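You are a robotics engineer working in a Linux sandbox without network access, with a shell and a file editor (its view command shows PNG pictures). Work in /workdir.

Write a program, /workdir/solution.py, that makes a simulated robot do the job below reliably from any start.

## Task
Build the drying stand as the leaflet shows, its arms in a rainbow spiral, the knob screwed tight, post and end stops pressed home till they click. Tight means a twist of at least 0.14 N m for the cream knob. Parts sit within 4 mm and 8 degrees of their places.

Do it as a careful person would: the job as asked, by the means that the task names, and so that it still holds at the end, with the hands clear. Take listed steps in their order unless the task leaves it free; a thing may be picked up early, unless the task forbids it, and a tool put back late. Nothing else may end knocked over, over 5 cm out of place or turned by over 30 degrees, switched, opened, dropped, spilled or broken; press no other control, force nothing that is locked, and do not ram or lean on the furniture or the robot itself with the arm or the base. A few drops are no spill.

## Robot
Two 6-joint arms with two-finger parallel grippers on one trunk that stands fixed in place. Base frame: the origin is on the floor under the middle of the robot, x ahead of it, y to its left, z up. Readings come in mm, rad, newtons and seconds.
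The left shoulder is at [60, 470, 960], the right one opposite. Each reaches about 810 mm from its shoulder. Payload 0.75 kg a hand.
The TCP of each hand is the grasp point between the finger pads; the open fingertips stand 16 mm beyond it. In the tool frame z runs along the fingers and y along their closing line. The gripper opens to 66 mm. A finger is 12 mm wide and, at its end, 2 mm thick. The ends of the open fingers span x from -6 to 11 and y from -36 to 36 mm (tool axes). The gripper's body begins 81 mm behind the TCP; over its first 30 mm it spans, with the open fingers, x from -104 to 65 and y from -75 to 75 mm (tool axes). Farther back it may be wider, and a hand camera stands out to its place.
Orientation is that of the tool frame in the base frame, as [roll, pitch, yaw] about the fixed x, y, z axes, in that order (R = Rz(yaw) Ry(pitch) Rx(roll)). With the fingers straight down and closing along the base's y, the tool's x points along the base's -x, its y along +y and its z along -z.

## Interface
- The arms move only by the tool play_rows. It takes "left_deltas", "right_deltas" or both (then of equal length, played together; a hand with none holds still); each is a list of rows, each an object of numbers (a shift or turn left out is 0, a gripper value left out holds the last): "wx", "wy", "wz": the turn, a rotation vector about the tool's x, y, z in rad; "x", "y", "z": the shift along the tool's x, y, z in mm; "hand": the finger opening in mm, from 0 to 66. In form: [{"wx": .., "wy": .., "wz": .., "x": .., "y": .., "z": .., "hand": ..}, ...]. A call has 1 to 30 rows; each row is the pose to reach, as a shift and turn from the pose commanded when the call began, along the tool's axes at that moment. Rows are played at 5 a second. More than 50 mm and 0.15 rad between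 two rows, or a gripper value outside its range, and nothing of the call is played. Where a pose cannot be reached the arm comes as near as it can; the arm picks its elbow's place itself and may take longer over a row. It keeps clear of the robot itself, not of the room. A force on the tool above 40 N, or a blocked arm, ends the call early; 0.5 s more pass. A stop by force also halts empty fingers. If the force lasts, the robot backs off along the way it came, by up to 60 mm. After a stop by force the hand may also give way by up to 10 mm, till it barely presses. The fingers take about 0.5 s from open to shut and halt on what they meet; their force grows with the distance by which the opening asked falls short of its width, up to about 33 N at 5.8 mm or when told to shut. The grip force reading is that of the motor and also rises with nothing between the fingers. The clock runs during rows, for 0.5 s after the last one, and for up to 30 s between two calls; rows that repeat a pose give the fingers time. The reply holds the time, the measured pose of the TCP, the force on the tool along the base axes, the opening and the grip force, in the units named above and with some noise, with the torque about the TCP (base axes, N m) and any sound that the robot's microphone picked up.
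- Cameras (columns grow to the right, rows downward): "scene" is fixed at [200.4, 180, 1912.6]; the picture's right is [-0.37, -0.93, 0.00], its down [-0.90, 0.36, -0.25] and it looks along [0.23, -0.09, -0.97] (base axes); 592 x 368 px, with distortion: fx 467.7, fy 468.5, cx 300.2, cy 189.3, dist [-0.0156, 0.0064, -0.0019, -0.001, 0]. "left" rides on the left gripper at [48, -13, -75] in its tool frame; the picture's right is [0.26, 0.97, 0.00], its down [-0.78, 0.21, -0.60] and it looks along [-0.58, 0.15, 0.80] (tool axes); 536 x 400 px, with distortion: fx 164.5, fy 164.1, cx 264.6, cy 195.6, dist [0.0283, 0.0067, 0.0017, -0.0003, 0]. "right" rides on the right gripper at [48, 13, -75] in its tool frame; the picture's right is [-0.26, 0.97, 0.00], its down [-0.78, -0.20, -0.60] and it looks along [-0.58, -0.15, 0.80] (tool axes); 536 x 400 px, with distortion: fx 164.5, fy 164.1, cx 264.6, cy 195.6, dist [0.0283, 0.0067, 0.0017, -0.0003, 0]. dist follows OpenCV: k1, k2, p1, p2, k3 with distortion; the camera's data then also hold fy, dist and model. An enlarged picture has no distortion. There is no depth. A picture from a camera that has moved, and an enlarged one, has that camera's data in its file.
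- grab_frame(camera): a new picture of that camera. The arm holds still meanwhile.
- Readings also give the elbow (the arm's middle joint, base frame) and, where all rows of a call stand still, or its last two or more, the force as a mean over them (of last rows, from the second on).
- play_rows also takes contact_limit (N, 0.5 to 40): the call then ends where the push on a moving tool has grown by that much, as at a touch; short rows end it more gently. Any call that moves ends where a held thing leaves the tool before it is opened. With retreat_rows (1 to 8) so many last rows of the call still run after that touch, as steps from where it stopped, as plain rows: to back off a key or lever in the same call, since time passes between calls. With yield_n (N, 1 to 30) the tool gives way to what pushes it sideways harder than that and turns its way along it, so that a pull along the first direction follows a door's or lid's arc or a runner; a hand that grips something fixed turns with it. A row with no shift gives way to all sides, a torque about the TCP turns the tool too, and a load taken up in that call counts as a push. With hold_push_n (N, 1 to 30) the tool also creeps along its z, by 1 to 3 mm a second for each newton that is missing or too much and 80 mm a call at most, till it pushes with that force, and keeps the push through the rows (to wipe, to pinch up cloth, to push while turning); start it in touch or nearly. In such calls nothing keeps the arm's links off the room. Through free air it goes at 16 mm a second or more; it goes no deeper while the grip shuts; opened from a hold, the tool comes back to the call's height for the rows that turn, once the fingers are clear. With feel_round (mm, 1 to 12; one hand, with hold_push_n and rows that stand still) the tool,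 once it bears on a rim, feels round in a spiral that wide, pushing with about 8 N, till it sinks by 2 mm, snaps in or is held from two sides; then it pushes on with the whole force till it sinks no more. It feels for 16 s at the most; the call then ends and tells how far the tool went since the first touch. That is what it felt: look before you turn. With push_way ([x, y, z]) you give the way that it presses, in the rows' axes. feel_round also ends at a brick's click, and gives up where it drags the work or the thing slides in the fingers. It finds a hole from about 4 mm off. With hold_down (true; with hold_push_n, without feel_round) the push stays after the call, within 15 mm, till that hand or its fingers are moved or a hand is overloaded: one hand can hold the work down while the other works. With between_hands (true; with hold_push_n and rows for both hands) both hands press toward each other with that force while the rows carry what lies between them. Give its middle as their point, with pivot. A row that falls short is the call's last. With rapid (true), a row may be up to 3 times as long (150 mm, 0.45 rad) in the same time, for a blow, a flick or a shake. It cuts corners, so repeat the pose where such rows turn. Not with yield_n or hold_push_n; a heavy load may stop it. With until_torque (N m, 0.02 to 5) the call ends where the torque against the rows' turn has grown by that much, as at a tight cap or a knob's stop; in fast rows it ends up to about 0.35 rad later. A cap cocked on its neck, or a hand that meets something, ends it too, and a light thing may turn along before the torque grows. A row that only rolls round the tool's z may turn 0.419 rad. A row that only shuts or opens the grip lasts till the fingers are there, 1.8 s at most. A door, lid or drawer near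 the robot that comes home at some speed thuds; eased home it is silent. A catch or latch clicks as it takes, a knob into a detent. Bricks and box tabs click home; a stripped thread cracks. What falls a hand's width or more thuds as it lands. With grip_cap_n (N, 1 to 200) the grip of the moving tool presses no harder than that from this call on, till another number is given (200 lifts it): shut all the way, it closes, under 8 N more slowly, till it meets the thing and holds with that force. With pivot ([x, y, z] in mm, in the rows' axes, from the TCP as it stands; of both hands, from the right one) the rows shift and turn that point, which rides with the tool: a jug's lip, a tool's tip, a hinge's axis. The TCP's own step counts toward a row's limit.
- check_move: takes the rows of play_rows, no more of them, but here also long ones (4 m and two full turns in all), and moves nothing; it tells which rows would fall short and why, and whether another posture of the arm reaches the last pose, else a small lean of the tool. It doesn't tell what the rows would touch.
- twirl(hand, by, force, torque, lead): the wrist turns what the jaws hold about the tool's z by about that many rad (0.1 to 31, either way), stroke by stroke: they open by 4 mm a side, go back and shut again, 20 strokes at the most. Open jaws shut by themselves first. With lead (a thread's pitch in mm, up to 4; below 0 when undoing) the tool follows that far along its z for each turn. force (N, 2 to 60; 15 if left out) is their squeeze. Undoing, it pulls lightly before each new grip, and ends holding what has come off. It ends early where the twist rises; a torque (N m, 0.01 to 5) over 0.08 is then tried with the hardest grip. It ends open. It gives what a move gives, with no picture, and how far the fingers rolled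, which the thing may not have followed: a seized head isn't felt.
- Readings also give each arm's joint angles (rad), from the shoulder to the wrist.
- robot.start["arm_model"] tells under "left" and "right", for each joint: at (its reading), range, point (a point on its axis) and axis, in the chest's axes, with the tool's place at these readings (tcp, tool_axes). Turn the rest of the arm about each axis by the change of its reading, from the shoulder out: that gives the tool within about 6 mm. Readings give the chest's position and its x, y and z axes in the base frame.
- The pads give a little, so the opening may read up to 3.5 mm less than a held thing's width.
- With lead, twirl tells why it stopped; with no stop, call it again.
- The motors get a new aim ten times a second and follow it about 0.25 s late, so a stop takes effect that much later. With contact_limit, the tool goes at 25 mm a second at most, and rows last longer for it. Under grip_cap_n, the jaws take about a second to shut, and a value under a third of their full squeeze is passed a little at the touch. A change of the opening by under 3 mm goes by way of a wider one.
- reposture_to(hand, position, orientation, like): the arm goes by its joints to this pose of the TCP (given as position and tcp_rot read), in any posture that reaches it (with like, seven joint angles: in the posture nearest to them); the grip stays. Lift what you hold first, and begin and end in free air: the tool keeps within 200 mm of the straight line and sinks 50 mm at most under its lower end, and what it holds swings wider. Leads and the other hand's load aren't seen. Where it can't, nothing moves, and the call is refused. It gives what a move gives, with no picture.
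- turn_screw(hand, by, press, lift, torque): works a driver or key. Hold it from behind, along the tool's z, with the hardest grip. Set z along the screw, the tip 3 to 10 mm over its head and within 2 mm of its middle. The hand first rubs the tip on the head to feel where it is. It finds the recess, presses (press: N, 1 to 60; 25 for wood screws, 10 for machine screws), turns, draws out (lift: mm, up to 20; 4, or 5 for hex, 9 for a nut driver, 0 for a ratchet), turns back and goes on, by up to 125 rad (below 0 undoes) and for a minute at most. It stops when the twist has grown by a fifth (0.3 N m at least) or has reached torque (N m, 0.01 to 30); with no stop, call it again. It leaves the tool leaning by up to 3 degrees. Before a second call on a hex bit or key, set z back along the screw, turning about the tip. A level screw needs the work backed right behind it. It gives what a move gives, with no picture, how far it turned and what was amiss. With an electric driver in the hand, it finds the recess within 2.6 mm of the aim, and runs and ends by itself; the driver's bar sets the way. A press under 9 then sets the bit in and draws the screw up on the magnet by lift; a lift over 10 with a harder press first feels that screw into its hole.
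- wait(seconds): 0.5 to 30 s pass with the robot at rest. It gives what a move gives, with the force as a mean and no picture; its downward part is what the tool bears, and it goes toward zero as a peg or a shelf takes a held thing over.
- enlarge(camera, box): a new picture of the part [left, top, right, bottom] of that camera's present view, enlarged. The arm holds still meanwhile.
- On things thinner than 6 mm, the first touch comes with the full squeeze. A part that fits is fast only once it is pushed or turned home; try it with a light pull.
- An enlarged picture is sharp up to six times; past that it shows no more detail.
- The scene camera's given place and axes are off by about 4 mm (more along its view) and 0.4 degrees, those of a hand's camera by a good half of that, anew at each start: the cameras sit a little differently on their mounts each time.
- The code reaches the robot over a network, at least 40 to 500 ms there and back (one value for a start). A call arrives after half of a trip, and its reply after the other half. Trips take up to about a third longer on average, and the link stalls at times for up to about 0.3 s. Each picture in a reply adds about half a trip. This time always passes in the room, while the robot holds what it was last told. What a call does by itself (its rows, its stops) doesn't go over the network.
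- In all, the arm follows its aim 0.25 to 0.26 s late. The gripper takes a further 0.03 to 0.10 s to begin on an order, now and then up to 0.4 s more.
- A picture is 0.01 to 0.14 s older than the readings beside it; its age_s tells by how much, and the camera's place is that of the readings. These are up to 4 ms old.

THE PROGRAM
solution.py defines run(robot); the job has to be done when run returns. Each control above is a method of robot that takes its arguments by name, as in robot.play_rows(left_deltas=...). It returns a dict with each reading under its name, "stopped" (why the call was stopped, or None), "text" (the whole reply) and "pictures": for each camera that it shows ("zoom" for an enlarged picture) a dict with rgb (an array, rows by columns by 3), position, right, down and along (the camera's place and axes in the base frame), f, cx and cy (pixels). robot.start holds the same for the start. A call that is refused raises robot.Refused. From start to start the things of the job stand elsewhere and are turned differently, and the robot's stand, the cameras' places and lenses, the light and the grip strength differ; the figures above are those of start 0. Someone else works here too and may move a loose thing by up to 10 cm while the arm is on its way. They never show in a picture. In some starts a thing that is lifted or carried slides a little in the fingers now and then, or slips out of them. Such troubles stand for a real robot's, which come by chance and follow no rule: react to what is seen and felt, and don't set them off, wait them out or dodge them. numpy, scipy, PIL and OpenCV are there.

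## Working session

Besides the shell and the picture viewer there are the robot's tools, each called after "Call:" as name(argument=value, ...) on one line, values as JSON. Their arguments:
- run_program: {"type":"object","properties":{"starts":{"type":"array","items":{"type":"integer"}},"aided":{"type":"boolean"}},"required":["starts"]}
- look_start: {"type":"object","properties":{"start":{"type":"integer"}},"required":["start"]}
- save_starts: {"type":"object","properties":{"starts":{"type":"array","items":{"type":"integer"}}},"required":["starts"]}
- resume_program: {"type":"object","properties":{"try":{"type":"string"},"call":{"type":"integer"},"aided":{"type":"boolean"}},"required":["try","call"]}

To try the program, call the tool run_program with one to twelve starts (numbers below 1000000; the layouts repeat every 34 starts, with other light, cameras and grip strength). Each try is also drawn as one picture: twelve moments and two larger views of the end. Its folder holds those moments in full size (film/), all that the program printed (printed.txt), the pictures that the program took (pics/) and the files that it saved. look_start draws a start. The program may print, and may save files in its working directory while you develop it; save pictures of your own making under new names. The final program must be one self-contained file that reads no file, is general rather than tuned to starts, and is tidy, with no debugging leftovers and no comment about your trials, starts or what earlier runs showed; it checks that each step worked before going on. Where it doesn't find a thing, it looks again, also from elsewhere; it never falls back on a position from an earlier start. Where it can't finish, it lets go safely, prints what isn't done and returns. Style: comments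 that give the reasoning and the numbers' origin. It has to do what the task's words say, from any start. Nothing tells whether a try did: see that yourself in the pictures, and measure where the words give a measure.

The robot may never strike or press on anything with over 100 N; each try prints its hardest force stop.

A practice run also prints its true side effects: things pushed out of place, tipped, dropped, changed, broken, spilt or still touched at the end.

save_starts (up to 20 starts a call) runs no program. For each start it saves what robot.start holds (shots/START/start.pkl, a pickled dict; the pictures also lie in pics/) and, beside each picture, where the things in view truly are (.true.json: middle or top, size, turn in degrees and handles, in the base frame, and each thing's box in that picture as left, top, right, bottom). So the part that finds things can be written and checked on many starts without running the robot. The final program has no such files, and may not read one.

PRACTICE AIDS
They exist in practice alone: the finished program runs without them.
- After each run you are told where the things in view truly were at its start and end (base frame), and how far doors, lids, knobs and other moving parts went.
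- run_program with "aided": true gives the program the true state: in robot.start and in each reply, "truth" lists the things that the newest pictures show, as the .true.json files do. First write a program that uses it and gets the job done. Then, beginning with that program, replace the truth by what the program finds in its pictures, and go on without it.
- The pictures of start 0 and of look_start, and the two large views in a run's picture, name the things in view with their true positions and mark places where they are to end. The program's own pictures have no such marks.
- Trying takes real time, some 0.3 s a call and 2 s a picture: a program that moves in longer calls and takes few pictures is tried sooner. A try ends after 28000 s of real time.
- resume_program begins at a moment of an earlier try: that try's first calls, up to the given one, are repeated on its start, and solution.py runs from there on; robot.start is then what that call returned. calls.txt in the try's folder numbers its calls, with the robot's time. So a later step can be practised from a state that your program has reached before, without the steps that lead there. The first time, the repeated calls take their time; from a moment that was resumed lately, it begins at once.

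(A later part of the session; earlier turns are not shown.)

```bash
cd /workdir; cat src/j_stand.py
```

```text
from i_job import *

# ------------------------------------------------------- building the stand
SPIKE_SHAPES = {"foot": SHAPES["socket"], "post": SHAPES["stud"], "arm": SHAPES["peg"]}
# How far off a part may be and still be led in by the chamfers (mm).
CAPTURE = {"post": 1.5, "dish": 4, "sleeve": 4, "arm": 4, "collar": 1.5, "knob": 1.5, "stop": 1.3}
HOME = 7  # mm over its seat within which a part counts as down: heights are read up to 4 mm off
WRIST_END = 2.7  # rad either way, of the 3.05 that the last joint has
# A twist of 0.14 N m is asked for, and one of about 0.35 wrenches the post out of its catch.
TIGHT, MOST_TWIST = 0.15, 0.26
LIGHT_GRIP, FIRM_GRIP = 6, 28  # N; the light one slips round the knob below that most
# Tool poses in a stop's frame with one finger on the stop and one under its arm's pad. Pointing
# down by 25 degrees, the fingers press along the line between the two rims that they touch.
PITCHES = np.arange(10, 40, 5) * DEG
PINCHES = np.array([turn(2, bearing) @ shift(z=1) @ pointing(0, np.pi / 2 - pitch, roll) @ shift(z=-7)
                    for bearing in np.arange(0, 360, 15) * DEG for roll in (-np.pi / 2, np.pi / 2) for pitch in PITCHES])
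PINCH_OPENING = 62


class Builder(Job):
    def __init__(self, robot):
        super().__init__(robot)
        self.post_out = True  # whether the post is out of its catch
        self.stand_astray = False  # whether it may have been shifted since it was last seen
        self.fast = set()  # the stops that have clicked home, and the knob once it is tight
        self.running = []  # torques felt while the knob runs freely: the wrist's own friction

    def aim(self, part):
        """Bring the held part over its seat, looking at both. Returns the seat.

        The readings are off by 2 mm up here, differently in each posture. So the spike is measured
        anew, in two pictures from the posture in which the part will be put on."""
        hand, base = self.right, self.base_of(part)
        goals, rise = self.seats(part)
        plan = hand.plan(part, goals, rise)
        if not plan:
            raise Trouble(f"the {part.name} can't be brought to its seat as it is held")
        seat, entry, spike = plan[2], rise - HOVER, base.pose @ SPIKES[base.kind]
        others, views, motion = self.world.others(base, around=spike[:3, 3]), [], FLAT
        if base.kind == "arm":  # it has some play round the post
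            starts = base.pose @ turn(2, np.array([0, -3, 3, -6, 6, -9, 9]) * DEG) @ inv(base.pose)
        else:
            starts = spiral(7, 1)
        for q in self.lookouts(seat @ shift(z=entry) @ inv(hand.grip), spike):
            hand.travel(q)
            hand.check_hold()
            views.append(hand.picture(ball((motion @ spike)[:3, 3], 14 if views else 26)))
            views[-1].screens.append((part.shape, hand.grip))
            if len(views) == 1:
                motion, share, last = best_of(views, [(base.shape, base.pose)], starts, spike, [4, 4, 1, 0.003, 0.003, 0.03],
                                              [3, 3, 0.5, 0, 0, 0.01], others)
            else:
                motion, share, last = best_of(views, [(SPIKE_SHAPES[base.kind], base.pose)], [motion], spike,
                                              [3, 3, 3, 1e-4, 1e-4, 0.02 if part.kind == "post" else 1e-4],
                                              [1, 1, 1, 0, 0, 0], others)
            off = (motion @ spike - spike)[:3, 3]
            note("  base", share, last, off, untwist(motion)[3:] / DEG)  # dev
            note.picture(views[-1], [(base.shape, motion @ base.pose)], "base")  # dev
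            if last < SEEN - (0.05 if len(views) == 1 else 0.15):  # a peg alone hardly stands out from its pad
                self.stand_astray = True
                raise Trouble(f"the seat of the {part.name} is not where it was")
        return shift(*off) @ seat

    def lookouts(self, tool, spike):
        """Readings for two pictures of the spike, a little above this tool pose; the nearer comes last."""
        hand, chosen = self.right, []
        offsets = np.array([(aside * np.cos(a), aside * np.sin(a), up) for up in range(12, 70, 7) for aside in (0, 12, 25, 40, 55, 80)
                            for a in np.arange(0, 360, 30 if aside else 360) * DEG])
        costs = 1.5 * np.hypot(*offsets[:, :2].T) + offsets[:, 2]
        rim = carry(spike @ AROUND[::3], [7, 0, 0])[:, 0]
        for _ in range(2):
            for offset in offsets[np.argsort(costs)]:
                pose = shift(*offset) @ tool
                q = hand.solve(pose)
                if (np.isfinite(q).all() and hand.sees(pose, rim)
                        and hand.room(q, hand.opening, self.world.others(), hand.outline())[0] > 3):
                    break
            else:
                raise Trouble("the seat can't be seen")
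            note("  lookout", offset)  # dev
            chosen.insert(0, q)
            # The other picture is to be taken some 40 mm across the line of sight from this one.
            sight = (pose @ hand.lens() - spike)[:3, 3]
            across = np.linalg.norm(np.cross(offsets - offset, sight), axis=1) / np.linalg.norm(sight)
            costs = costs + 6 * np.maximum(40 - across, 0)
        return chosen

    def miss(self, seat):
        """How far the held part's origin is from the seat's."""
        return (self.right.tool() @ self.right.grip - seat)[:3, 3]

    def enter(self, part, seat, entry):
        """Thread the part in: down in small steps as long as it is in line, else back into line."""
        hand, mouth = self.right, self.right.grip[:3, 3]
        slack = CAPTURE[part.kind] / 2
        if np.hypot(*self.miss(seat)[:2]) > 4:
            hand.glide(seat @ shift(z=entry + 14) @ inv(hand.grip))
        hand.glide(seat @ shift(z=entry + 3.5) @ inv(hand.grip), 5)
        for _ in range(30):
            miss = self.miss(seat @ shift(z=entry))
            note("   enter", miss, hand.overreach(mouth), hand.force)  # dev
            resting = hand.overreach(mouth)[2] < (-2 if part.kind == "knob" else -4)
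            # The knob's thread begins 2.5 mm into its hole.
            if miss[2] < (-4.5 if part.kind == "stop" else -3.5) or part.kind == "knob" and resting and miss[2] < -1.2:
                return
            if hand.overreach(mouth)[2] < -4:
                break
            down = 2.5 if np.hypot(*miss[:2]) < slack or miss[2] < -1.5 else np.clip(miss[2] - 2, 0, 2)
            hand.nudge(-np.r_[np.clip(miss[:2], -3, 3), down], mouth)
        raise Trouble(f"the {part.name} doesn't go in")

    def lower(self, part, seat):
        """Slide the part down to its seat, going along with what guides it. Where it sticks, the
        hexagons may be out of line, and it is turned to and fro."""
        hand, swings = self.right, [5 * DEG, -5 * DEG, 10 * DEG, -10 * DEG]
        swing = 0
        for way in (12, 14, 30, *[40] * 8):
            miss = self.miss(seat)
            goal = max(miss[2] - way, -3)
            hand.glide(shift(*miss[:2] / 2, goal) @ seat @ turn(2, swing) @ inv(hand.grip), 5, free=False, contact_limit=18)
            note("   lower", self.miss(seat), hand.overreach(hand.grip[:3, 3]), hand.force)  # dev
            height, swing = self.miss(seat)[2], 0
            if height < (HOME if goal < 0 else HOME / 2):
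                return
            if height > goal + 6:
                if not swings:
                    break
                swing = swings.pop(0)
        raise Trouble(f"the {part.name} sticks on its way down")

    def press_post(self):
        for force in (8, 12, 16, 20, 25):
            if self.heed_post():
                self.right.push(force)
                note("   press", self.right.tool()[:3, 3], self.right.force)  # dev
        if self.heed_post():
            raise Trouble("the post doesn't click")

    def check_peg(self, stop, seat):
        """The arm gives way so easily that only a picture tells whether its peg is in the stop."""
        hand, arm = self.right, self.base_of(stop)
        held = hand.tool() @ hand.grip
        view = hand.picture(ball(seat[:3, 3], 18))
        view.screens.append((stop.shape, hand.grip))
        pad = shift(*held[:3, 3]) @ turn(2, heading(arm.pose)) @ shift(-ARM_LENGTH, 0, -PAD_HEIGHT)
        motion, share, _ = best_of([view], [(SHAPES["peg"], pad)], shift(z=np.array([-4, -7, -9.5, -1.5])), shift(*held[:3, 3]),
                                   [0.5, 0.5, 2, 1e-3, 1e-3, 1e-3], [0.3, 0.3, 1, 0, 0, 0])
        gap = held[2, 3] - carry(motion, held[:3, 3])[0, 2]
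        note("  gap", share, gap)  # dev
        note.picture(view, [(SHAPES["peg"], motion @ pad)], "gap")  # dev
        if share > SEEN and gap > PEG_TOP - PAD_HEIGHT - 2:
            raise Trouble(f"the {stop.name} sits on top of its peg")

    def draw_out(self, seat, entry):
        """Lift the held part clear for another try. If it won't come, it is left where it sticks."""
        hand = self.right
        try:
            if hand.load:
                hand.glide(shift(z=max(entry + 12 - self.miss(seat)[2], 0)) @ hand.tool(), 6, free=False)
        except Trouble:
            if hand.load:
                hand.let_go("loose")

    def look_on_stand(self, part):
        """A part that got lost at the stand may be on it: in its seat, or stuck above it."""
        hand, (goals, rise) = self.right, self.seats(part)
        seat = nearest(goals, part.pose)
        if np.hypot(*(part.pose - seat)[:2, 3]) > 30:
            return
        self.ready()
        self.call(hand)
        heights = np.arange(0, rise - HOVER, 4)
        heights = heights[np.argsort(np.minimum(heights, np.abs(heights - (part.pose - seat)[2, 3]) + 1))]
        starts = shift(z=heights)
        if part.kind == "stop":
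            starts = np.concatenate([shift(z=z) @ spiral(5, 2) for z in (2, 6)])
        middle = carry(seat, part.shape.middle)[0]
        views = hand.look_round(middle + UP * heights.mean(), 130 + heights.max() / 2 + part.shape.radius, 2)
        motion, share, _ = best_of(views, [(part.shape, seat)], starts, seat, [3, 3, 3, 0.01, 0.01, 0.05],
                                   [2, 2, 2, 0.005, 0.005, 0.02], self.world.others(part, around=middle))
        note("on stand", part.name, share, untwist(inv(seat) @ motion @ seat))  # dev
        for view in views: note.picture(view, [(part.shape, motion @ seat)], "on stand")  # dev
        if share > SEEN + 0.05:
            part.pose, part.state = motion @ seat, "loose"

    def take_again(self, part):
        """Take hold of a part that is on the stand but not home. Returns its seat, if it is there."""
        goals, rise = self.seats(part)
        off = (part.pose - goals[0])[:3, 3]
        if part.state != "loose" or np.hypot(*off[:2]) > 15 or lean(part.pose) > 15 * DEG or off[2] < -5:
            return None
        seat = shift(*off[:2]) @ nearest(goals, part.pose)
        if part.kind != "post" and (off[2] < HOME or part.kind in ("knob", "stop")):
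            part.state = "fitted"
            return seat
        plan = self.right.plan(part, [seat], 0)
        if not plan:
            raise Trouble(f"the {part.name} is stuck out of reach")
        self.right.grab(part, plan[1])
        return seat

    def mount(self, part):
        """Get a part to its place in the stand, from wherever it is."""
        hand = self.right
        if self.stand_astray:
            self.find_stand()
        if part.state == "lost" and part.pose is not None:
            self.look_on_stand(part)
        seat = None if part.state == "lost" else self.take_again(part)
        if part.state == "fitted":
            return
        threaded, entry = seat is not None, self.seats(part)[1] - HOVER
        if not threaded:
            self.fetch(part)
            note.checkpoint(self, part.name + " held")  # dev
            seat = self.aim(part)
        self.heed_post()
        try:
            if not threaded:
                self.enter(part, seat, entry)
            if part.kind == "stop":
                self.check_peg(part, seat)
            elif part.kind != "knob":
                self.lower(part, seat)
            if part.kind == "post":
                self.press_post()
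        except Trouble:
            self.draw_out(seat, entry)
            raise
        if part.kind == "knob":  # a first short stroke, so that the thread holds it
            part.pose, part.state, hand.load = hand.tool() @ hand.grip, "fitted", None
            hand.fingers(0, LIGHT_GRIP)
            hand.push(6)
            hand.roll(min(2.0, WRIST_END - hand.q[5]))
            return self.running.append(hand.moment[2])
        hand.play([hand.rest(hand.q)])
        hand.let_go("fitted")
        if part.kind == "stop":
            self.heed_stop(part)
        part.pose = seat @ shift(z=2 * (part.kind == "stop"))
        hand.look_at(part, [])
        note("  seated", untwist(inv(seat) @ part.pose) / [1, 1, 1, DEG, DEG, DEG])  # dev
        if part.kind != "stop":
            if (part.pose - seat)[2, 3] > HOME:
                part.state = "loose"
                raise Trouble(f"the {part.name} sits too high")
            part.pose = nearest(self.seats(part)[0], seat)

    def heed_post(self):
        """Whether the post is out of its catch, by the last sound since this was last asked."""
        if self.sounds:
            self.post_out = self.sounds[-1] == "pop"
            self.sounds.clear()
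        return self.post_out

    def heed_stop(self, stop):
        """Whether the stop is home: while it is handled, the first click is its own."""
        if stop not in self.fast and "snap" in self.sounds:
            self.sounds.remove("snap")
            self.fast.add(stop)
        return stop in self.fast

    def regrip(self, wrist, force):
        """Let go of the knob, roll the wrist to this angle and take hold again, right on its axis."""
        hand, knob = self.right, self.parts["knob"]
        hand.play([np.r_[hand.rest(hand.q)[:5], hand.aim[5]]] * 3, WIDTHS["knob"] + 19, grip_cap_n=200)
        hand.roll(wrist - hand.q[5])
        view = hand.picture(ball(knob.middle, 30))
        motion, share, _ = best_of([view], [(knob.shape, knob.pose)], spiral(5, 3), shift(*knob.middle),
                                   [2, 2, 2, 0.003, 0.003, 0.01], [1.5, 1.5, 1, 0.001, 0.001, 0])
        note.picture(view, [(knob.shape, motion @ knob.pose)], "knob")  # dev
        if share < SEEN:
            knob.state, self.stand_astray = "lost", True
            raise Trouble("the knob is not on the post")
        knob.pose = shift(*(motion @ knob.pose - knob.pose)[:3, 3]) @ knob.pose
        note("  knob", share, (knob.pose - self.site @ PLACES["knob"])[:3, 3])  # dev
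        tips = np.array([0.0, 0.0, 16.0])  # 11 mm over its underside, so that they stay off the collar
        upright = shift(*carry(knob.pose, 11 * UP)[0]) @ turn(2, heading(hand.tool())) @ turn(0, np.pi) @ shift(*-tips)
        if lean(inv(upright) @ hand.tool()) > 0.7 * DEG:  # leaning fingers would cock it
            hand.glide(upright, 6, free=False)
        hand.settle(upright, tips, 0.7)
        hand.fingers(0, force)

    def seat_post(self):
        """Press the post back into its catch. A tight knob may keep it from going down that far,
        and is then undone bit by bit. Returns whether it was."""
        hand = self.right
        self.regrip(2.0, FIRM_GRIP)
        for step in range(14):
            hand.push(16 + step / 2)
            note("   reseat", hand.force, self.sounds)  # dev
            if not self.heed_post():
                break
            hand.roll(-0.3)
        self.post_out = False  # five times the force that the catch needs: with no click, it was in
        return step > 0

    def tighten(self, most):
        """Twist the stalled knob. Returns the third highest twist, since one reading is good to 0.03 N m only.

        The wrist is a spring, and the pads creep over the knob's ribs. So the spring is wound up
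        again and again, each time just so far that the twist can't pass the most that is allowed."""
        hand, twists = self.right, [0.0] * 3
        hand.fingers(0, FIRM_GRIP)
        hand.push(18)
        for step in range(30):
            hand.roll(max(1000 * (most - max(twists[-1], 0)) / STIFFNESS[5], 0.002), dwell=0)
            twists.append(hand.moment[2] - np.median(self.running))
            note("   tighten", hand.q[5], np.array(twists[-2:]) * 100, hand.force)  # dev
            if sorted(twists)[-3] >= TIGHT and step > 3 or self.heed_post() or step > 10 and max(twists) < 0.07:
                break
        hand.play([hand.rest(hand.q)] * 2)
        return sorted(twists)[-3]

    def screw(self):
        """Run the knob down with a light grip, stroke by stroke, and tighten it where it stalls. The
        fingers may slip only briefly: rubbing round a fast knob, they walk the stand over the table."""
        hand, knob, height, most = self.right, self.parts["knob"], np.inf, MOST_TWIST
        self.mount(knob)
        stalled = knob in self.fast
        self.fast.discard(knob)
        if np.linalg.norm(carry(hand.tool(), TIP) - knob.middle) > 15:
            plan = hand.plan(knob, [knob.pose], 0)
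            if not plan:
                raise Trouble("the knob is out of reach")
            self.stand_astray = True
            hand.close_in(knob, plan[1], WIDTHS["knob"] + 19)
        self.stand_astray = True
        for _ in range(30):
            if self.heed_post() and self.seat_post():
                stalled, height = False, np.inf
            self.regrip(-WRIST_END, LIGHT_GRIP)
            if stalled or knob.pose[2, 3] > height - 0.4:  # a stroke brings 1.07 mm
                twist = self.tighten(most)
                stalled, height = twist > 0.05, np.inf
                if twist >= TIGHT and not self.heed_post():
                    self.fast.add(knob)
                    hand.fingers(WIDTHS["knob"] + 19)
                    return hand.glide(hand.tool() @ shift(z=-40), 8)
                most += 0.03 * (stalled and not self.heed_post())
            else:
                hand.push(7)
                stalled, height = hand.roll(WRIST_END - hand.q[5], 0.25, until_torque=0.06), knob.pose[2, 3]
                note("  stroke", stalled, hand.q[5], hand.moment[2], hand.force, hand.opening, self.sounds)  # dev
                self.running += [] if stalled else [hand.moment[2]]
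        raise Trouble("the knob doesn't get tight")

    def find_stand(self):
        """See where the stand is now, and how it is turned."""
        hand, foot = self.right, self.parts["foot"]
        self.call(hand)
        fitted = [p for p in self.parts.values() if p.state == "fitted"]
        top = np.r_[self.site[:2, 3], max(p.pose[2, 3] for p in fitted) - 40 * (len(fitted) > 4)]
        views = hand.look_round(top, 230, 2)
        foot.state = "lost"
        self.world.search(views, ["foot"], [top[:2] - 200, top[:2] + 200], 0.45)
        foot.state = "fitted"
        keyed = [(p.shape, p.pose) for p in fitted if p.kind in ("arm", "post")] or [(foot.shape, self.site)]
        turns = turn(2, np.array(sorted(range(-28, 29, 4), key=abs)) * DEG)
        motion, share, _ = best_of(views, keyed, shift(*foot.pose[:2, 3]) @ turns @ shift(*-self.site[:2, 3]), self.site,
                                   [3, 3, 0.01, 1e-4, 1e-4, 0.05], [2, 2, 0, 0, 0, 0.02])
        foot.pose = self.site
        note("stand", share, (motion @ self.site - self.site)[:3, 3], heading(motion) / DEG)  # dev
        for view in views: note.picture(view, [(s, motion @ p) for s, p in keyed], "stand")  # dev
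        if share < SEEN - 0.05:
            raise Trouble("the stand is not to be seen")
        for part in fitted:
            part.pose = motion @ part.pose
        if len(fitted) == 1:
            hand.read_socket(foot)
        self.site, self.stand_astray = foot.pose, False
        self.kept_free = [(Shape().block(OVERHANG, 50), foot.pose)]

    def pinch(self, stop):
        """Press a stop home between finger and thumb. Pressed from above alone, its arm would
        lever the post out of its catch."""
        hand, things = self.right, self.world.others(stop, self.base_of(stop))
        upright = shift(*stop.pose[:3, 3])
        q = hand.solve(np.stack([upright @ PINCHES @ shift(z=-STAND_OFF), upright @ PINCHES], 1))
        costs = hand.strain(q).max(1) + np.resize(((PITCHES - 22 * DEG) / (15 * DEG)) ** 2, len(q))
        costs = costs + 0.2 * np.abs(q[:, 0] - hand.q).sum(1)
        arm = self.base_of(stop)
        bar = (Shape().block(4.1, 12.1, b=(ARM_LENGTH - 18, 0)), arm.pose)
        for k in np.nonzero(np.isfinite(costs))[0]:
            costs[k] += max(20 - hand.room(np.linspace(*q[k], 4), PINCH_OPENING, [*things, bar]).min(), 0) ** 2 / 40
        k = np.nan_to_num(costs, nan=np.inf).argmin()
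        note("pinch", stop.name, costs[k], k // 12 * 15, k % 12, q[k, 1] / DEG)  # dev
        if not costs[k] < 12:
            raise Trouble(f"the fingers can't get round the {stop.name}")
        stop.pose = upright
        hand.close_in(stop, PINCHES[k], PINCH_OPENING, 1.2)
        self.heed_post()
        for force in (10, 20, 30):
            if not self.heed_stop(stop):
                hand.fingers(0, force)
                note("  pinched", hand.opening, hand.force, self.sounds)  # dev
        hand.fingers(PINCH_OPENING)
        hand.glide(hand.tool() @ shift(z=-STAND_OFF), 8)
        if not self.heed_stop(stop):
            raise Trouble(f"the {stop.name} doesn't click")

    def fit_stop(self, stop):
        if stop not in self.fast:
            self.mount(stop)
        if stop not in self.fast:  # it may have clicked as it was put on
            self.pinch(stop)
        if self.heed_post() or self.parts["knob"] not in self.fast:
            self.screw()

    def build(self):
        """Go through the leaflet's steps."""
        self.persist(self.survey)
        for part in map(self.parts.get, PLACES):
            with contextlib.suppress(*self.mishaps):  # it is looked for again in its turn
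                self.ready(part)
        note.checkpoint(self, "surveyed")  # dev
        self.persist(self.place_foot)
        for name in ("post", "dish", "sleeve", *HUES, "collar"):
            note("STEP", name)  # dev
            self.persist(self.mount, self.parts[name])
        note("STEP knob")  # dev
        self.persist(self.screw)
        for stop in map(self.parts.get, 2 * STOPS):  # one that fails has a second turn after the others
            note("STEP", stop.name)  # dev
            with contextlib.suppress(Trouble):
                self.persist(self.fit_stop, stop)

    def clear_off(self):
        """Set down whatever is held, and take both hands away."""
        for step in (self.ready, self.left.park, self.right.park):
            with contextlib.suppress(Trouble):
                self.persist(step)

    def undone(self):
        """What the leaflet asks for and is not known to be so."""
        parts = list(map(self.parts.get, PLACES))
        fitted = [p for p in parts if p.state == "fitted"]
        return ([f"the {p.name} is not in its place" for p in parts if p not in fitted]
                + [f"the {p.name} is not fast" for p in fitted
                   if p.kind in ("knob", "stop") and p not in self.fast or p.kind == "post" and self.heed_post()])

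    def work(self):
        try:
            self.build()
        except Trouble as why:
            print(f"Giving up: {why}.")
        self.clear_off()
        undone = self.undone()
        print(f"Not done: {'; '.join(undone)}." if undone else "The drying stand is built.")


def nearest(goals, pose):
    """Of poses that differ by a turn, the one most like this."""
    return min(goals, key=lambda goal: np.abs(goal - pose)[:3, :3].sum())


def run(robot):
    Builder(robot).work()
```

```bash
cd /workdir; cat src/g_planning.py src/b_arm.py
```

```text
from f_world import *

# ---------------------------------------------------------------- planning


def box_points(low, high, step=12):
    axes = [np.linspace(a, b, int(np.ceil((b - a) / step)) + 1) for a, b in zip(low, high)]
    points = np.stack(np.meshgrid(*axes), -1).reshape(-1, 3)
    return points[((points == low) | (points == high)).any(1)]


@functools.cache
def hand_points(side, opening):
    """Points all over a hand, in the tool's frame, and the room that each is to have (mm)."""
    heights = np.linspace(FINGER[-1, 0], FINGER[0, 0] - 1.5, 18)
    finger = finger_points(np.array([np.interp(heights, FINGER[::-1, 0], c) for c in FINGER[::-1].T]).T, opening)
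    points = np.concatenate([
        finger, finger * [1, -1, 1],
        box_points((-20, -75, -103), (27, 75, -70)),  # rail
        box_points((-104, -25, -133), (-45, 25, -88)),  # the big camera
        box_points((41, 4, -96), (62, 22, -74)) * [1, 1 if side == "right" else -1, 1],  # the small one
        box_points((-40, -30, -220), (30, 30, -103), 20)])  # motor and wrist
    return points, np.interp(points[:, 2], [-70, 10], [6, 0])


def pinch(height, depth, tilt):
    """Fingers on an upright thing: depth mm from their tips they pass its axis at about this
    height, but their lower corner stays 2 mm over its underside."""
    aside = np.clip(tilt / (20 * DEG), -1, 1) * (depth < 7) * 4
    height = max(height, 2 + depth * np.cos(tilt) + (8 - abs(aside)) * abs(np.sin(tilt)))
    return shift(z=height) @ pointing(0, tilt) @ shift(-aside, 0, depth - 16)


def grasps(places, holds, tilts, liked):
    """All tool poses in a part's frame for these places, holds (height, depth) and tilts, and how much
    each is disliked. A second hold is a shallow one, for a part that is hard to get at."""
    tilts = np.array(tilts) * DEG
    poses = np.array(places)[:, None] @ np.array([pinch(*hold, tilt) for hold in holds for tilt in tilts])
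    dislike = np.add.outer(2.0 * np.arange(len(holds)), ((tilts - liked * DEG) / (35 * DEG)) ** 2)
    return poses.reshape(-1, 4, 4), np.tile(dislike.ravel(), len(places))


AROUND = turn(2, np.arange(0, 360, 15) * DEG)
SIXTHS, HALVES = AROUND[::4], AROUND[::12]
SMALL_TILTS, BIG_TILTS = range(-50, 55, 5), [t for t in range(-90, 95, 5) if abs(t) >= 40]
# The width between the fingers, and the grasps. A positive tilt has the camera underneath.
WIDTHS = {"foot": 34, "post": 14, "dish": 3, "sleeve": 26, "arm": 8, "collar": 30, "knob": 33, "stop": 19}
GRASPS = {
    "foot": grasps(AROUND, [(29, 12)], SMALL_TILTS, 10),
    "post": grasps(AROUND[::2], [(68, 10), (68, 3)], BIG_TILTS, 60),
    "dish": grasps([t @ shift(y=y) for t in AROUND for y in (-55, 55)], [(11, 6)], SMALL_TILTS, 20),
    "sleeve": grasps(AROUND, [(42, 12), (51, 5)], range(-90, 95, 5), 40),
    "arm": grasps([shift(x) @ t for x in (42, 50, 58) for t in HALVES], [(7, 5)], SMALL_TILTS, -10),
    "collar": grasps(AROUND, [(5, 3)], SMALL_TILTS, 0),
    "knob": grasps(AROUND, [(14, 11), (15, 4)], SMALL_TILTS, 0),
    "stop": grasps(AROUND, [(11, 8), (12, 4)], SMALL_TILTS, 0),
}
# At the stand, the knob is turned by the wrist's roll, and the camera has to see under a stop.
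SEATING = {**GRASPS, "sleeve": grasps(AROUND, [(42, 12)], range(-90, 95, 5), 40),
           "knob": grasps(AROUND, [(14, 11)], [0], 0), "stop": grasps(AROUND, [(11, 8)], range(0, 45, 5), 15)}
# An arm that lies close along the robot's platform is taken with the hand leaning away sideways.
for angle, rise, dislike in ((12, 2.5, 3), (24, 4.5, 6)):
    askew = grasps([shift(46, 0, 7 + rise) @ half @ turn(0, way * angle * DEG) @ shift(z=-7) for half in HALVES for way in (-1, 1)],
                   [(7, 5)], range(-20, 25, 10), 0)
    GRASPS["arm"] = np.r_[GRASPS["arm"][0], askew[0]], np.r_[GRASPS["arm"][1], askew[1] + dislike]
STAND_OFF = 65  # mm from which a part is looked at before the fingers go round it
LIFT = 45
SIGHT = np.array([-0.17, 0, 0.985])  # from the camera, well clear of the fingertips
# The robot's own platform, as check_move outlines it: short of it, an arm halts of its own accord.
PLATFORM = Shape().block(60, 830, (125, -590), (125, 590))


class Planner(Arm):
    """An arm that knows the room it needs."""

    def __init__(self, robot, side, world):
        super().__init__(robot, side)
        self.world = world
        self.load, self.grip = None, None  # the part that is held, and its pose in the tool's frame

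    def room(self, q, opening, things, load=()):
        """For each set of readings, the least room (mm) that hand, forearm and load have to spare."""
        q = np.atleast_2d(q)
        points, needs = hand_points(self.side, round(opening))
        points, needs = np.r_[points, np.reshape(load, (-1, 3))], np.r_[needs, np.zeros(len(load)), [45] * 8]
        frames = shift(*SHOULDER[self.side]) @ links(q)
        elbow, wrist = frames[2:4, :, None, :3, 3]
        to_platform = PLATFORM.distance(carry(frames[6], points[::3])).min(1) - 6
        points = np.concatenate([carry(self.tool(q), points),
                                 elbow + np.linspace(0, 1, 8)[:, None] * (wrist - elbow)], 1)
        spare = points[..., 2] - self.world.floor(points[..., 0], points[..., 1]) - needs
        least = np.minimum(np.minimum(spare.min(1), to_platform), 40)
        for shape, pose in things if self.world.mat is None else [(self.world.scenery, self.world.mat), *things]:
            near = shape.distance(carry(inv(pose), points[:, ::25].reshape(-1, 3))).reshape(len(q), -1).min(1) < 100
            if near.any():
                least[near] = np.minimum(least[near], (shape.distance(carry(inv(pose), points[near])) - needs).min(1))
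        return least

    def outline(self):
        """Points of the load, in the tool's frame."""
        return carry(self.grip, self.load.shape.edges[::12, :3]) if self.load else ()

    def strain(self, q):
        """How awkward postures are: near a joint's end, stretched out, or with the wrist straight."""
        soft = np.array([20, 18, 25, 60, 20, 30]) * DEG
        nearness = np.maximum(1 - np.minimum(q - LOWEST, HIGHEST - q) / soft, 0)
        return np.nan_to_num((nearness ** 2).sum(-1) * 3 + 0.1 * q[..., 5] ** 2, nan=np.inf)

    def raised(self, pose, height):
        """The pose lifted, and drawn in a little, as the reach shrinks with the height."""
        inwards = SHOULDER[self.side][:2] - pose[..., :2, 3]
        inwards *= 0.2 * height / np.linalg.norm(inwards, axis=-1, keepdims=True)
        return shift(inwards[..., 0], inwards[..., 1], height) @ pose

    def taking(self, poses):
        """Readings (on the last axis but one) for taking hold at these tool poses: before, there, after."""
        return self.solve(np.stack([poses @ shift(z=-STAND_OFF), poses, self.raised(poses, LIFT)], -3))

    def giving(self, poses, rise):
        """The same for coming down by rise mm to these tool poses and backing away."""
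        return self.solve(np.stack([shift(z=rise) @ poses, poses, poses @ shift(z=-40)], -3))

    def spare(self, q, part, things):
        """The room along the way through these readings, with the fingers open for the part."""
        return self.room(np.concatenate([np.linspace(q[0], q[1], 5), np.linspace(q[1], q[2], 3)[1:]]),
                         WIDTHS[part.kind] + 16, things).min()

    def plan(self, part, goals, rise, start=None, cost=0.0, more=(), seating=True):
        """The best way to bring the part to one of the goals, from start or as it is held.
        Returns (cost, grasp, goal), or None."""
        held = start is None and self.load is part
        start = part.pose if start is None else start
        holds, dislike = (inv(self.grip)[None], np.zeros(1)) if held else (SEATING if seating else GRASPS)[part.kind]
        things = [*self.world.others(part), *more]
        taking = self.taking(start @ holds)
        costs = dislike + (0 if held else self.strain(taking).max(-1))
        able = np.nonzero(np.isfinite(costs))[0]
        giving = np.concatenate([self.giving(some[:, None] @ holds[able], rise)
                                 for some in np.array_split(np.array(goals), len(goals) // 16 + 1)])
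        costs = costs[able] + np.reshape(cost, (-1, 1)) + np.array([self.strain(q).max(-1) for q in giving])
        known = {}

        def tightness(q, pose):
            key = tuple(np.round(q[1], 3))
            if key not in known:
                spare = min(self.spare(q, part, things), self.clear_of(part, pose, q[1]))
                # A part that has slid in the fingers has to go on all the same, even if they brush the mat.
                known[key] = np.inf if spare < (-6 if held else -1) else max(2 - spare, 0) / 2
            return known[key]

        best = None
        for g, k in zip(*np.unravel_index(np.argsort(costs, axis=None), costs.shape)):
            total = costs[g, k]
            if total >= (best[0] if best else np.inf):
                break
            total += 0 if held else tightness(taking[able[k]], start)
            total += tightness(giving[g, k], goals[g]) if total < np.inf else 0
            if total < (best[0] if best else np.inf):
                best = total, holds[able[k]], goals[g]
        return best

    def ease(self, part, starts, goals, rise):
        """The least strain with which the part could be brought to a goal from each start, room aside."""
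        holds, dislike = SEATING[part.kind]
        costs = dislike + self.strain(self.giving(goals[:, None] @ holds, rise)).max(-1).min(0)
        able = np.argsort(costs)[:len(costs) // 2]
        near = np.linalg.norm(starts[:, :2, 3] - SHOULDER[self.side][:2], axis=1) < 760
        ease = np.full(len(starts), np.inf)
        for some in np.array_split(np.nonzero(near)[0], 20):
            ease[some] = (costs[able] + self.strain(self.solve(starts[some, None] @ holds[able]))).min(1)
        return ease

    def clear_of(self, part, pose, q):
        """The room between a part and the hand that holds it, the fingers apart."""
        points, needs = hand_points(self.side, WIDTHS[part.kind])
        body = points[:, 2] < -69
        return (part.shape.distance(carry(inv(pose) @ self.tool(q), points[body])) - needs[body]).min()

    def vantages(self, point, distance, count):
        """Up to so many readings at which the camera sees the point past the fingers, from unlike sides."""
        turns = pointing(np.arange(0, 360, 20)[:, None] * DEG, np.arange(-30, 61, 15) * DEG).reshape(-1, 4, 4)
        q = self.solve(shift(*point) @ turns @ shift(*-self.mount[:3, 3] - distance * SIGHT))
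        sights, things, chosen = turns[:, :3, :3] @ SIGHT, self.world.others(), []
        costs = self.strain(q) + 0.3 * np.nan_to_num(np.abs(q - self.q).sum(1)) + 4 * (1 + sights[:, 2])
        while len(chosen) < count and np.isfinite(costs.min()):
            k = costs.argmin()
            costs[k] = np.inf
            if self.room(q[k], self.opening, things, self.outline())[0] > 15:
                chosen.append(q[k])
                costs += 4 * np.exp(-np.sum((sights - sights[k]) ** 2, 1) / 0.15) + turns[:, :3, 0] @ turns[k, :3, 0]
        return chosen

    def route(self, goal, opening):
        """Readings to pass on the way to the goal: straight if there is room, else over the top."""
        things = self.world.others()
        load = self.outline()

        def spare(a, b):
            path = np.r_[[a], between(a, b, 0.3)]
            return path, self.room(path, opening, things, load)

        def ways_out(q):
            """Postures higher up that are reached from q without coming closer to anything."""
            tool, ways = self.tool(q), [[]]
            for back, height in ((0, 50), (0, 110), (60, 0), (60, 80), (0, 180), (60, 170), (0, 260)):
                for way in ([self.solve(self.raised(tool @ shift(z=-back), height))], [q - [0, height / 500, 0, 0, 0, 0]]):
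                    if np.all(way[0] >= LOWEST):
                        room = spare(q, way[0])[1]
                        if room.min() >= min(room[0] - 1.5, 15):
                            ways.append(way)
                            break
            return ways

        best = (-np.inf, [])
        for hard in (False, True):
            ways = itertools.product(ways_out(self.q), ways_out(goal)) if hard else [([], [])]
            for out, back in sorted(ways, key=lambda w: np.abs(np.diff([self.q, *w[0], *w[1], goal], axis=0)).sum()):
                path, room = spare((out or [self.q])[0], (back or [goal])[0])
                # The arm trails its aim, so the room has to grow with the distance from both ends.
                places = carry(self.tool(path), [(0, 0, 0), (-100, 0, -100)])
                ends = [np.linalg.norm(places - places[k], axis=2).max(1) for k in (0, -1)]
                wanted = np.minimum(22, np.minimum(room[0] + 0.1 * ends[0], room[-1] + 0.1 * ends[1]) - 1.5)
                if np.all(room >= wanted):
                    return out + back + [goal]
                best = max(best, (room.min(), out + back + [goal]), key=lambda b: b[0])
        if best[0] < 3:
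            raise Trouble("no free way for the hand")
        return best[1]
from a_geometry import *

# -------------------------------------------------------------------- arms
# Link lengths and joint ranges are those of robot.start["arm_model"]. The left arm counts
# three of its joints the other way round; here both are counted like the right one.
SHOULDER = {"left": np.array([60.0, 470.0, 960.0]), "right": np.array([60.0, -470.0, 960.0])}
SENSE = {"left": np.array([-1, 1, 1, -1, 1, -1]), "right": np.ones(6)}
UPPER_ARM, FOREARM, HAND_LENGTH = np.array([60.0, 300.0]), 300.0, 199.8
# Kept some degrees inside the ranges. The wrist stays bent: straight, it has no sideways motion.
LOWEST = np.array([-100, -70, 22, -165, 16, -165]) * DEG
HIGHEST = np.array([100, 69, 165, 165, 120, 165]) * DEG
# A joint rests behind its aim by its friction, and below it by its sag for each 300 mm of
# lever that the hand's weight has on it (rad; the aim less the reading, moving either way).
FRICTION = np.array([4.0, 9.5, 7.0, 2.0, 2.0, 4.5]) / 1000
SAG = np.array([0.0, 11.5, 9.0, 0.0, 0.0, 0.0]) / 1000
# The motors' torque for each radian of lag (N mm), from the force readings beside that lag.
STIFFNESS = np.array([70, 200, 230, 88, 122, 21]) * 1000.0
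# Spread of what the readings miss: joint zeros, the base's place and tilt, the camera's
# mount, and the links' bending under the hand's weight.
ERROR_SPREAD = np.r_[[0.03] * 6, [2.0] * 3, [0.012] * 2, [2.5] * 3, [0.004] * 3, [0.006] * 4]


def links(q):
    """The frames of the six joints and of the TCP, seen from the shoulder."""
    q = np.moveaxis(q, -1, 0)
    frames = [turn(2, q[0])]
    for step in (turn(1, q[1]), shift(UPPER_ARM[0], 0, UPPER_ARM[1]) @ turn(1, q[2] - np.pi / 2),
                 shift(FOREARM) @ turn(0, q[3]), turn(1, q[4]), turn(0, q[5]),
                 shift(HAND_LENGTH) @ turn(1, np.pi / 2)):
        frames.append(frames[-1] @ step)
    return frames


def jacobian(q, point):
    """How a point of the tool moves (rows 0 to 2) and the tool turns (3 to 5) with each joint."""
    frames = links(q)
    place = carry(frames[6], point)[..., 0, :]
    axes = np.stack([f[..., :3, i] for f, i in zip(frames, (2, 1, 1, 0, 1, 0))], -1)
    arms = np.stack([place - f[..., :3, 3] for f in frames[:6]], -1)
    return np.concatenate([np.cross(axes, arms, axis=-2), axes], -2)


def levers(q):
    """The lever of the hand's weight on each joint, in units of 300 mm."""
    return jacobian(q, [-12.0, 0.0, -130.0])[..., 2, :] / 300


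def joints_for(pose, branch=1):
    """Joint angles for poses seen from the shoulder; NaN where they are out of reach."""
    wrist = pose[..., :3, 3] - HAND_LENGTH * pose[..., :3, 2]
    far, upper = np.linalg.norm(wrist, axis=-1), np.linalg.norm(UPPER_ARM)
    crank = np.arctan2(*UPPER_ARM)
    with np.errstate(invalid="ignore"):
        at_shoulder = np.arccos((upper ** 2 + far ** 2 - FOREARM ** 2) / (2 * upper * far))
        at_elbow = np.arccos((upper ** 2 + FOREARM ** 2 - far ** 2) / (2 * upper * FOREARM))
    q0 = np.arctan2(wrist[..., 1], wrist[..., 0])
    q1 = np.arctan2(np.hypot(wrist[..., 0], wrist[..., 1]), wrist[..., 2]) - at_shoulder - crank
    q2 = np.pi - at_elbow + crank
    m = inv(turn(2, q0) @ turn(1, q1 + q2 - np.pi / 2)) @ pose @ turn(1, -np.pi / 2)
    return np.stack([q0, q1, q2, np.arctan2(branch * m[..., 1, 0], -branch * m[..., 2, 0]),
                     branch * np.arccos(np.clip(m[..., 0, 0], -1, 1)),
                     np.arctan2(branch * m[..., 0, 1], branch * m[..., 0, 2])], -1)


def between(a, b, pace=1.0):
    """Joint angles from a to b, in rows within the 50 mm and 0.15 rad that a row may have."""
    poses = links(np.linspace(a, b, 11))[6]
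    steps = untwist(inv(poses[:-1]) @ poses[1:])
    rows = 10 * (np.linalg.norm(steps.reshape(-1, 2, 3), axis=2) / [47, 0.14]).max()
    count = max(int(np.ceil(rows / pace)), 1)
    return a + np.arange(1, count + 1)[:, None] / count * (b - a)


class Arm:
    """One arm: its readings, what they miss (errors), and moves that allow for its soft joints."""

    def __init__(self, robot, side):
        self.robot, self.side = robot, side
        self.errors = np.zeros(len(ERROR_SPREAD))
        self.bias, self.sounds, self.shut = np.zeros(6), [], False
        self.read(robot.start)
        self.aim = self.q.copy()
        self.mount = inv(self.as_read) @ camera_pose(robot.start["pictures"][side])

    def read(self, reply):
        side = self.side
        self.as_read = shift(*reply[side + "_position"])
        self.as_read[:3, :3] = Rotation.from_euler("xyz", reply[side + "_tcp_rot"]).as_matrix()
        # The pose is given more finely than the joint angles are.
        rough = np.delete(reply[side + "_joint angles"], 2) * SENSE[side]
        fine = joints_for(shift(*-SHOULDER[side]) @ self.as_read, 1 if rough[4] > 0 else -1)
        self.q = fine if np.all(np.abs(fine - rough) < 0.02) else rough
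        self.opening = reply[side + "_opening"]
        self.force = np.array(reply.get(side + "_mean force", reply[side + "_force"]))
        self.moment = np.array(reply[side + "_moment"])
        self.listen(reply)

    def listen(self, reply):
        """Keep what the microphone picked up: a fit snaps as it takes, and pops as it comes apart."""
        for line in re.findall(r"^heard.*", reply.get("text", ""), re.MULTILINE):
            self.sounds += re.findall(r"snap|pop", line.replace("click", "snap"))

    def base(self, errors):
        return shift(*SHOULDER[self.side]) @ twist(np.r_[errors[6:11], 0])

    def tool(self, q=None, errors=None):
        """Where the tool truly is at these readings."""
        q = self.q if q is None else q
        errors = self.errors if errors is None else errors
        return self.base(errors) @ links(q + errors[:6] + np.r_[0, errors[17:], 0] * levers(q))[6]

    def lens(self, errors=None):
        """The camera in the tool's frame."""
        return twist((self.errors if errors is None else errors)[11:17]) @ self.mount

    def solve(self, pose):
        """The readings at which the tool truly has this pose; NaN where it can't."""
        q = joints_for(inv(self.base(self.errors)) @ pose) - self.errors[:6]
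        q = q - np.r_[0, self.errors[17:], 0] * levers(q)
        return np.where(((q >= LOWEST) & (q <= HIGHEST)).all(-1, keepdims=True), q, np.nan)

    def rest(self, q):
        """The aim about which the joints rest at q."""
        return q + SAG * levers(q) + self.bias

    def lag(self, q, force, point):
        """How far the aim must lead for this point of the tool to press with this force."""
        return np.asarray(force, float) @ jacobian(q, point)[..., :3, :] / STIFFNESS

    def rows(self, aims, opening=None):
        steps = inv(links(self.aim)[6]) @ links(np.atleast_2d(aims))[6]
        rows = [dict(zip(("x", "y", "z", "wx", "wy", "wz"), step)) for step in untwist(steps).tolist()]
        if opening is not None:
            rows[0]["hand"], self.shut = float(opening), opening == 0
        return rows

    def play(self, aims, opening=None, **options):
        """Give the motors these aims, one a row. Returns why the rows were stopped, or None."""
        aims = np.concatenate([between(a, b) for a, b in itertools.pairwise([self.aim, *np.atleast_2d(aims)])])
        for first in range(0, len(aims), 30):
            part = aims[first:first + 30]
            reply = self.robot.play_rows(**{self.side + "_deltas": self.rows(part, opening)}, **options)
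            if self.played(reply, part[-1]):
                return reply["stopped"] or "the arm fell short"
        return None

    def follow(self, path, opening=None, **options):
        """Bring the readings along this path: each joint's aim leads it by its friction."""
        lead, aims = np.zeros(6), []
        for a, b in itertools.pairwise([self.q, *path]):
            lead = np.clip(lead + (b - a) / 0.002, -1, 1)
            aims.append(self.rest(b) + lead * FRICTION)
        return self.play(aims + aims[-1:], opening, **options)

    def roll(self, angle, step=0.4, dwell=1, **options):
        """Turn the last joint alone; such rows may be up to 0.419 rad long."""
        count = int(abs(angle) / step) + 1
        rows = [{"wz": angle * min(k + 1, count) / count} for k in range(count + dwell)]
        reply = self.robot.play_rows(**{self.side + "_deltas": rows}, **options)
        return self.played(reply, self.aim + [0, 0, 0, 0, 0, angle])

    def played(self, reply, aim):
        """Take in a reply. Where the rows were cut short, the motors' torque tells what their aim is now."""
        self.read(reply)
        cut = bool(reply["stopped"]) or np.abs(self.q - aim)[:3].max() > 0.3
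        torques = np.r_[self.force, 1000 * self.moment] @ jacobian(self.q, np.zeros(3))
        self.aim = self.rest(self.q) - torques / STIFFNESS if cut else aim.copy()
        return cut

    def reposture(self, q):
        """A move to a pose given outright, after which the aim is known again."""
        pose = shift(*SHOULDER[self.side]) @ links(q)[6]
        reply = self.robot.reposture_to(
            hand=self.side, position=pose[:3, 3].tolist(),
            orientation=Rotation.from_matrix(pose[:3, :3]).as_euler("xyz").tolist(),
            like=np.insert(q * SENSE[self.side], 2, 0).tolist())
        self.bias[:] = 0
        self.played(reply, q)


def camera_pose(picture):
    pose = shift(*picture["position"])
    u, _, v = np.linalg.svd(np.c_[picture["right"], picture["down"], picture["along"]])
    pose[:3, :3] = u @ v
    return pose
```

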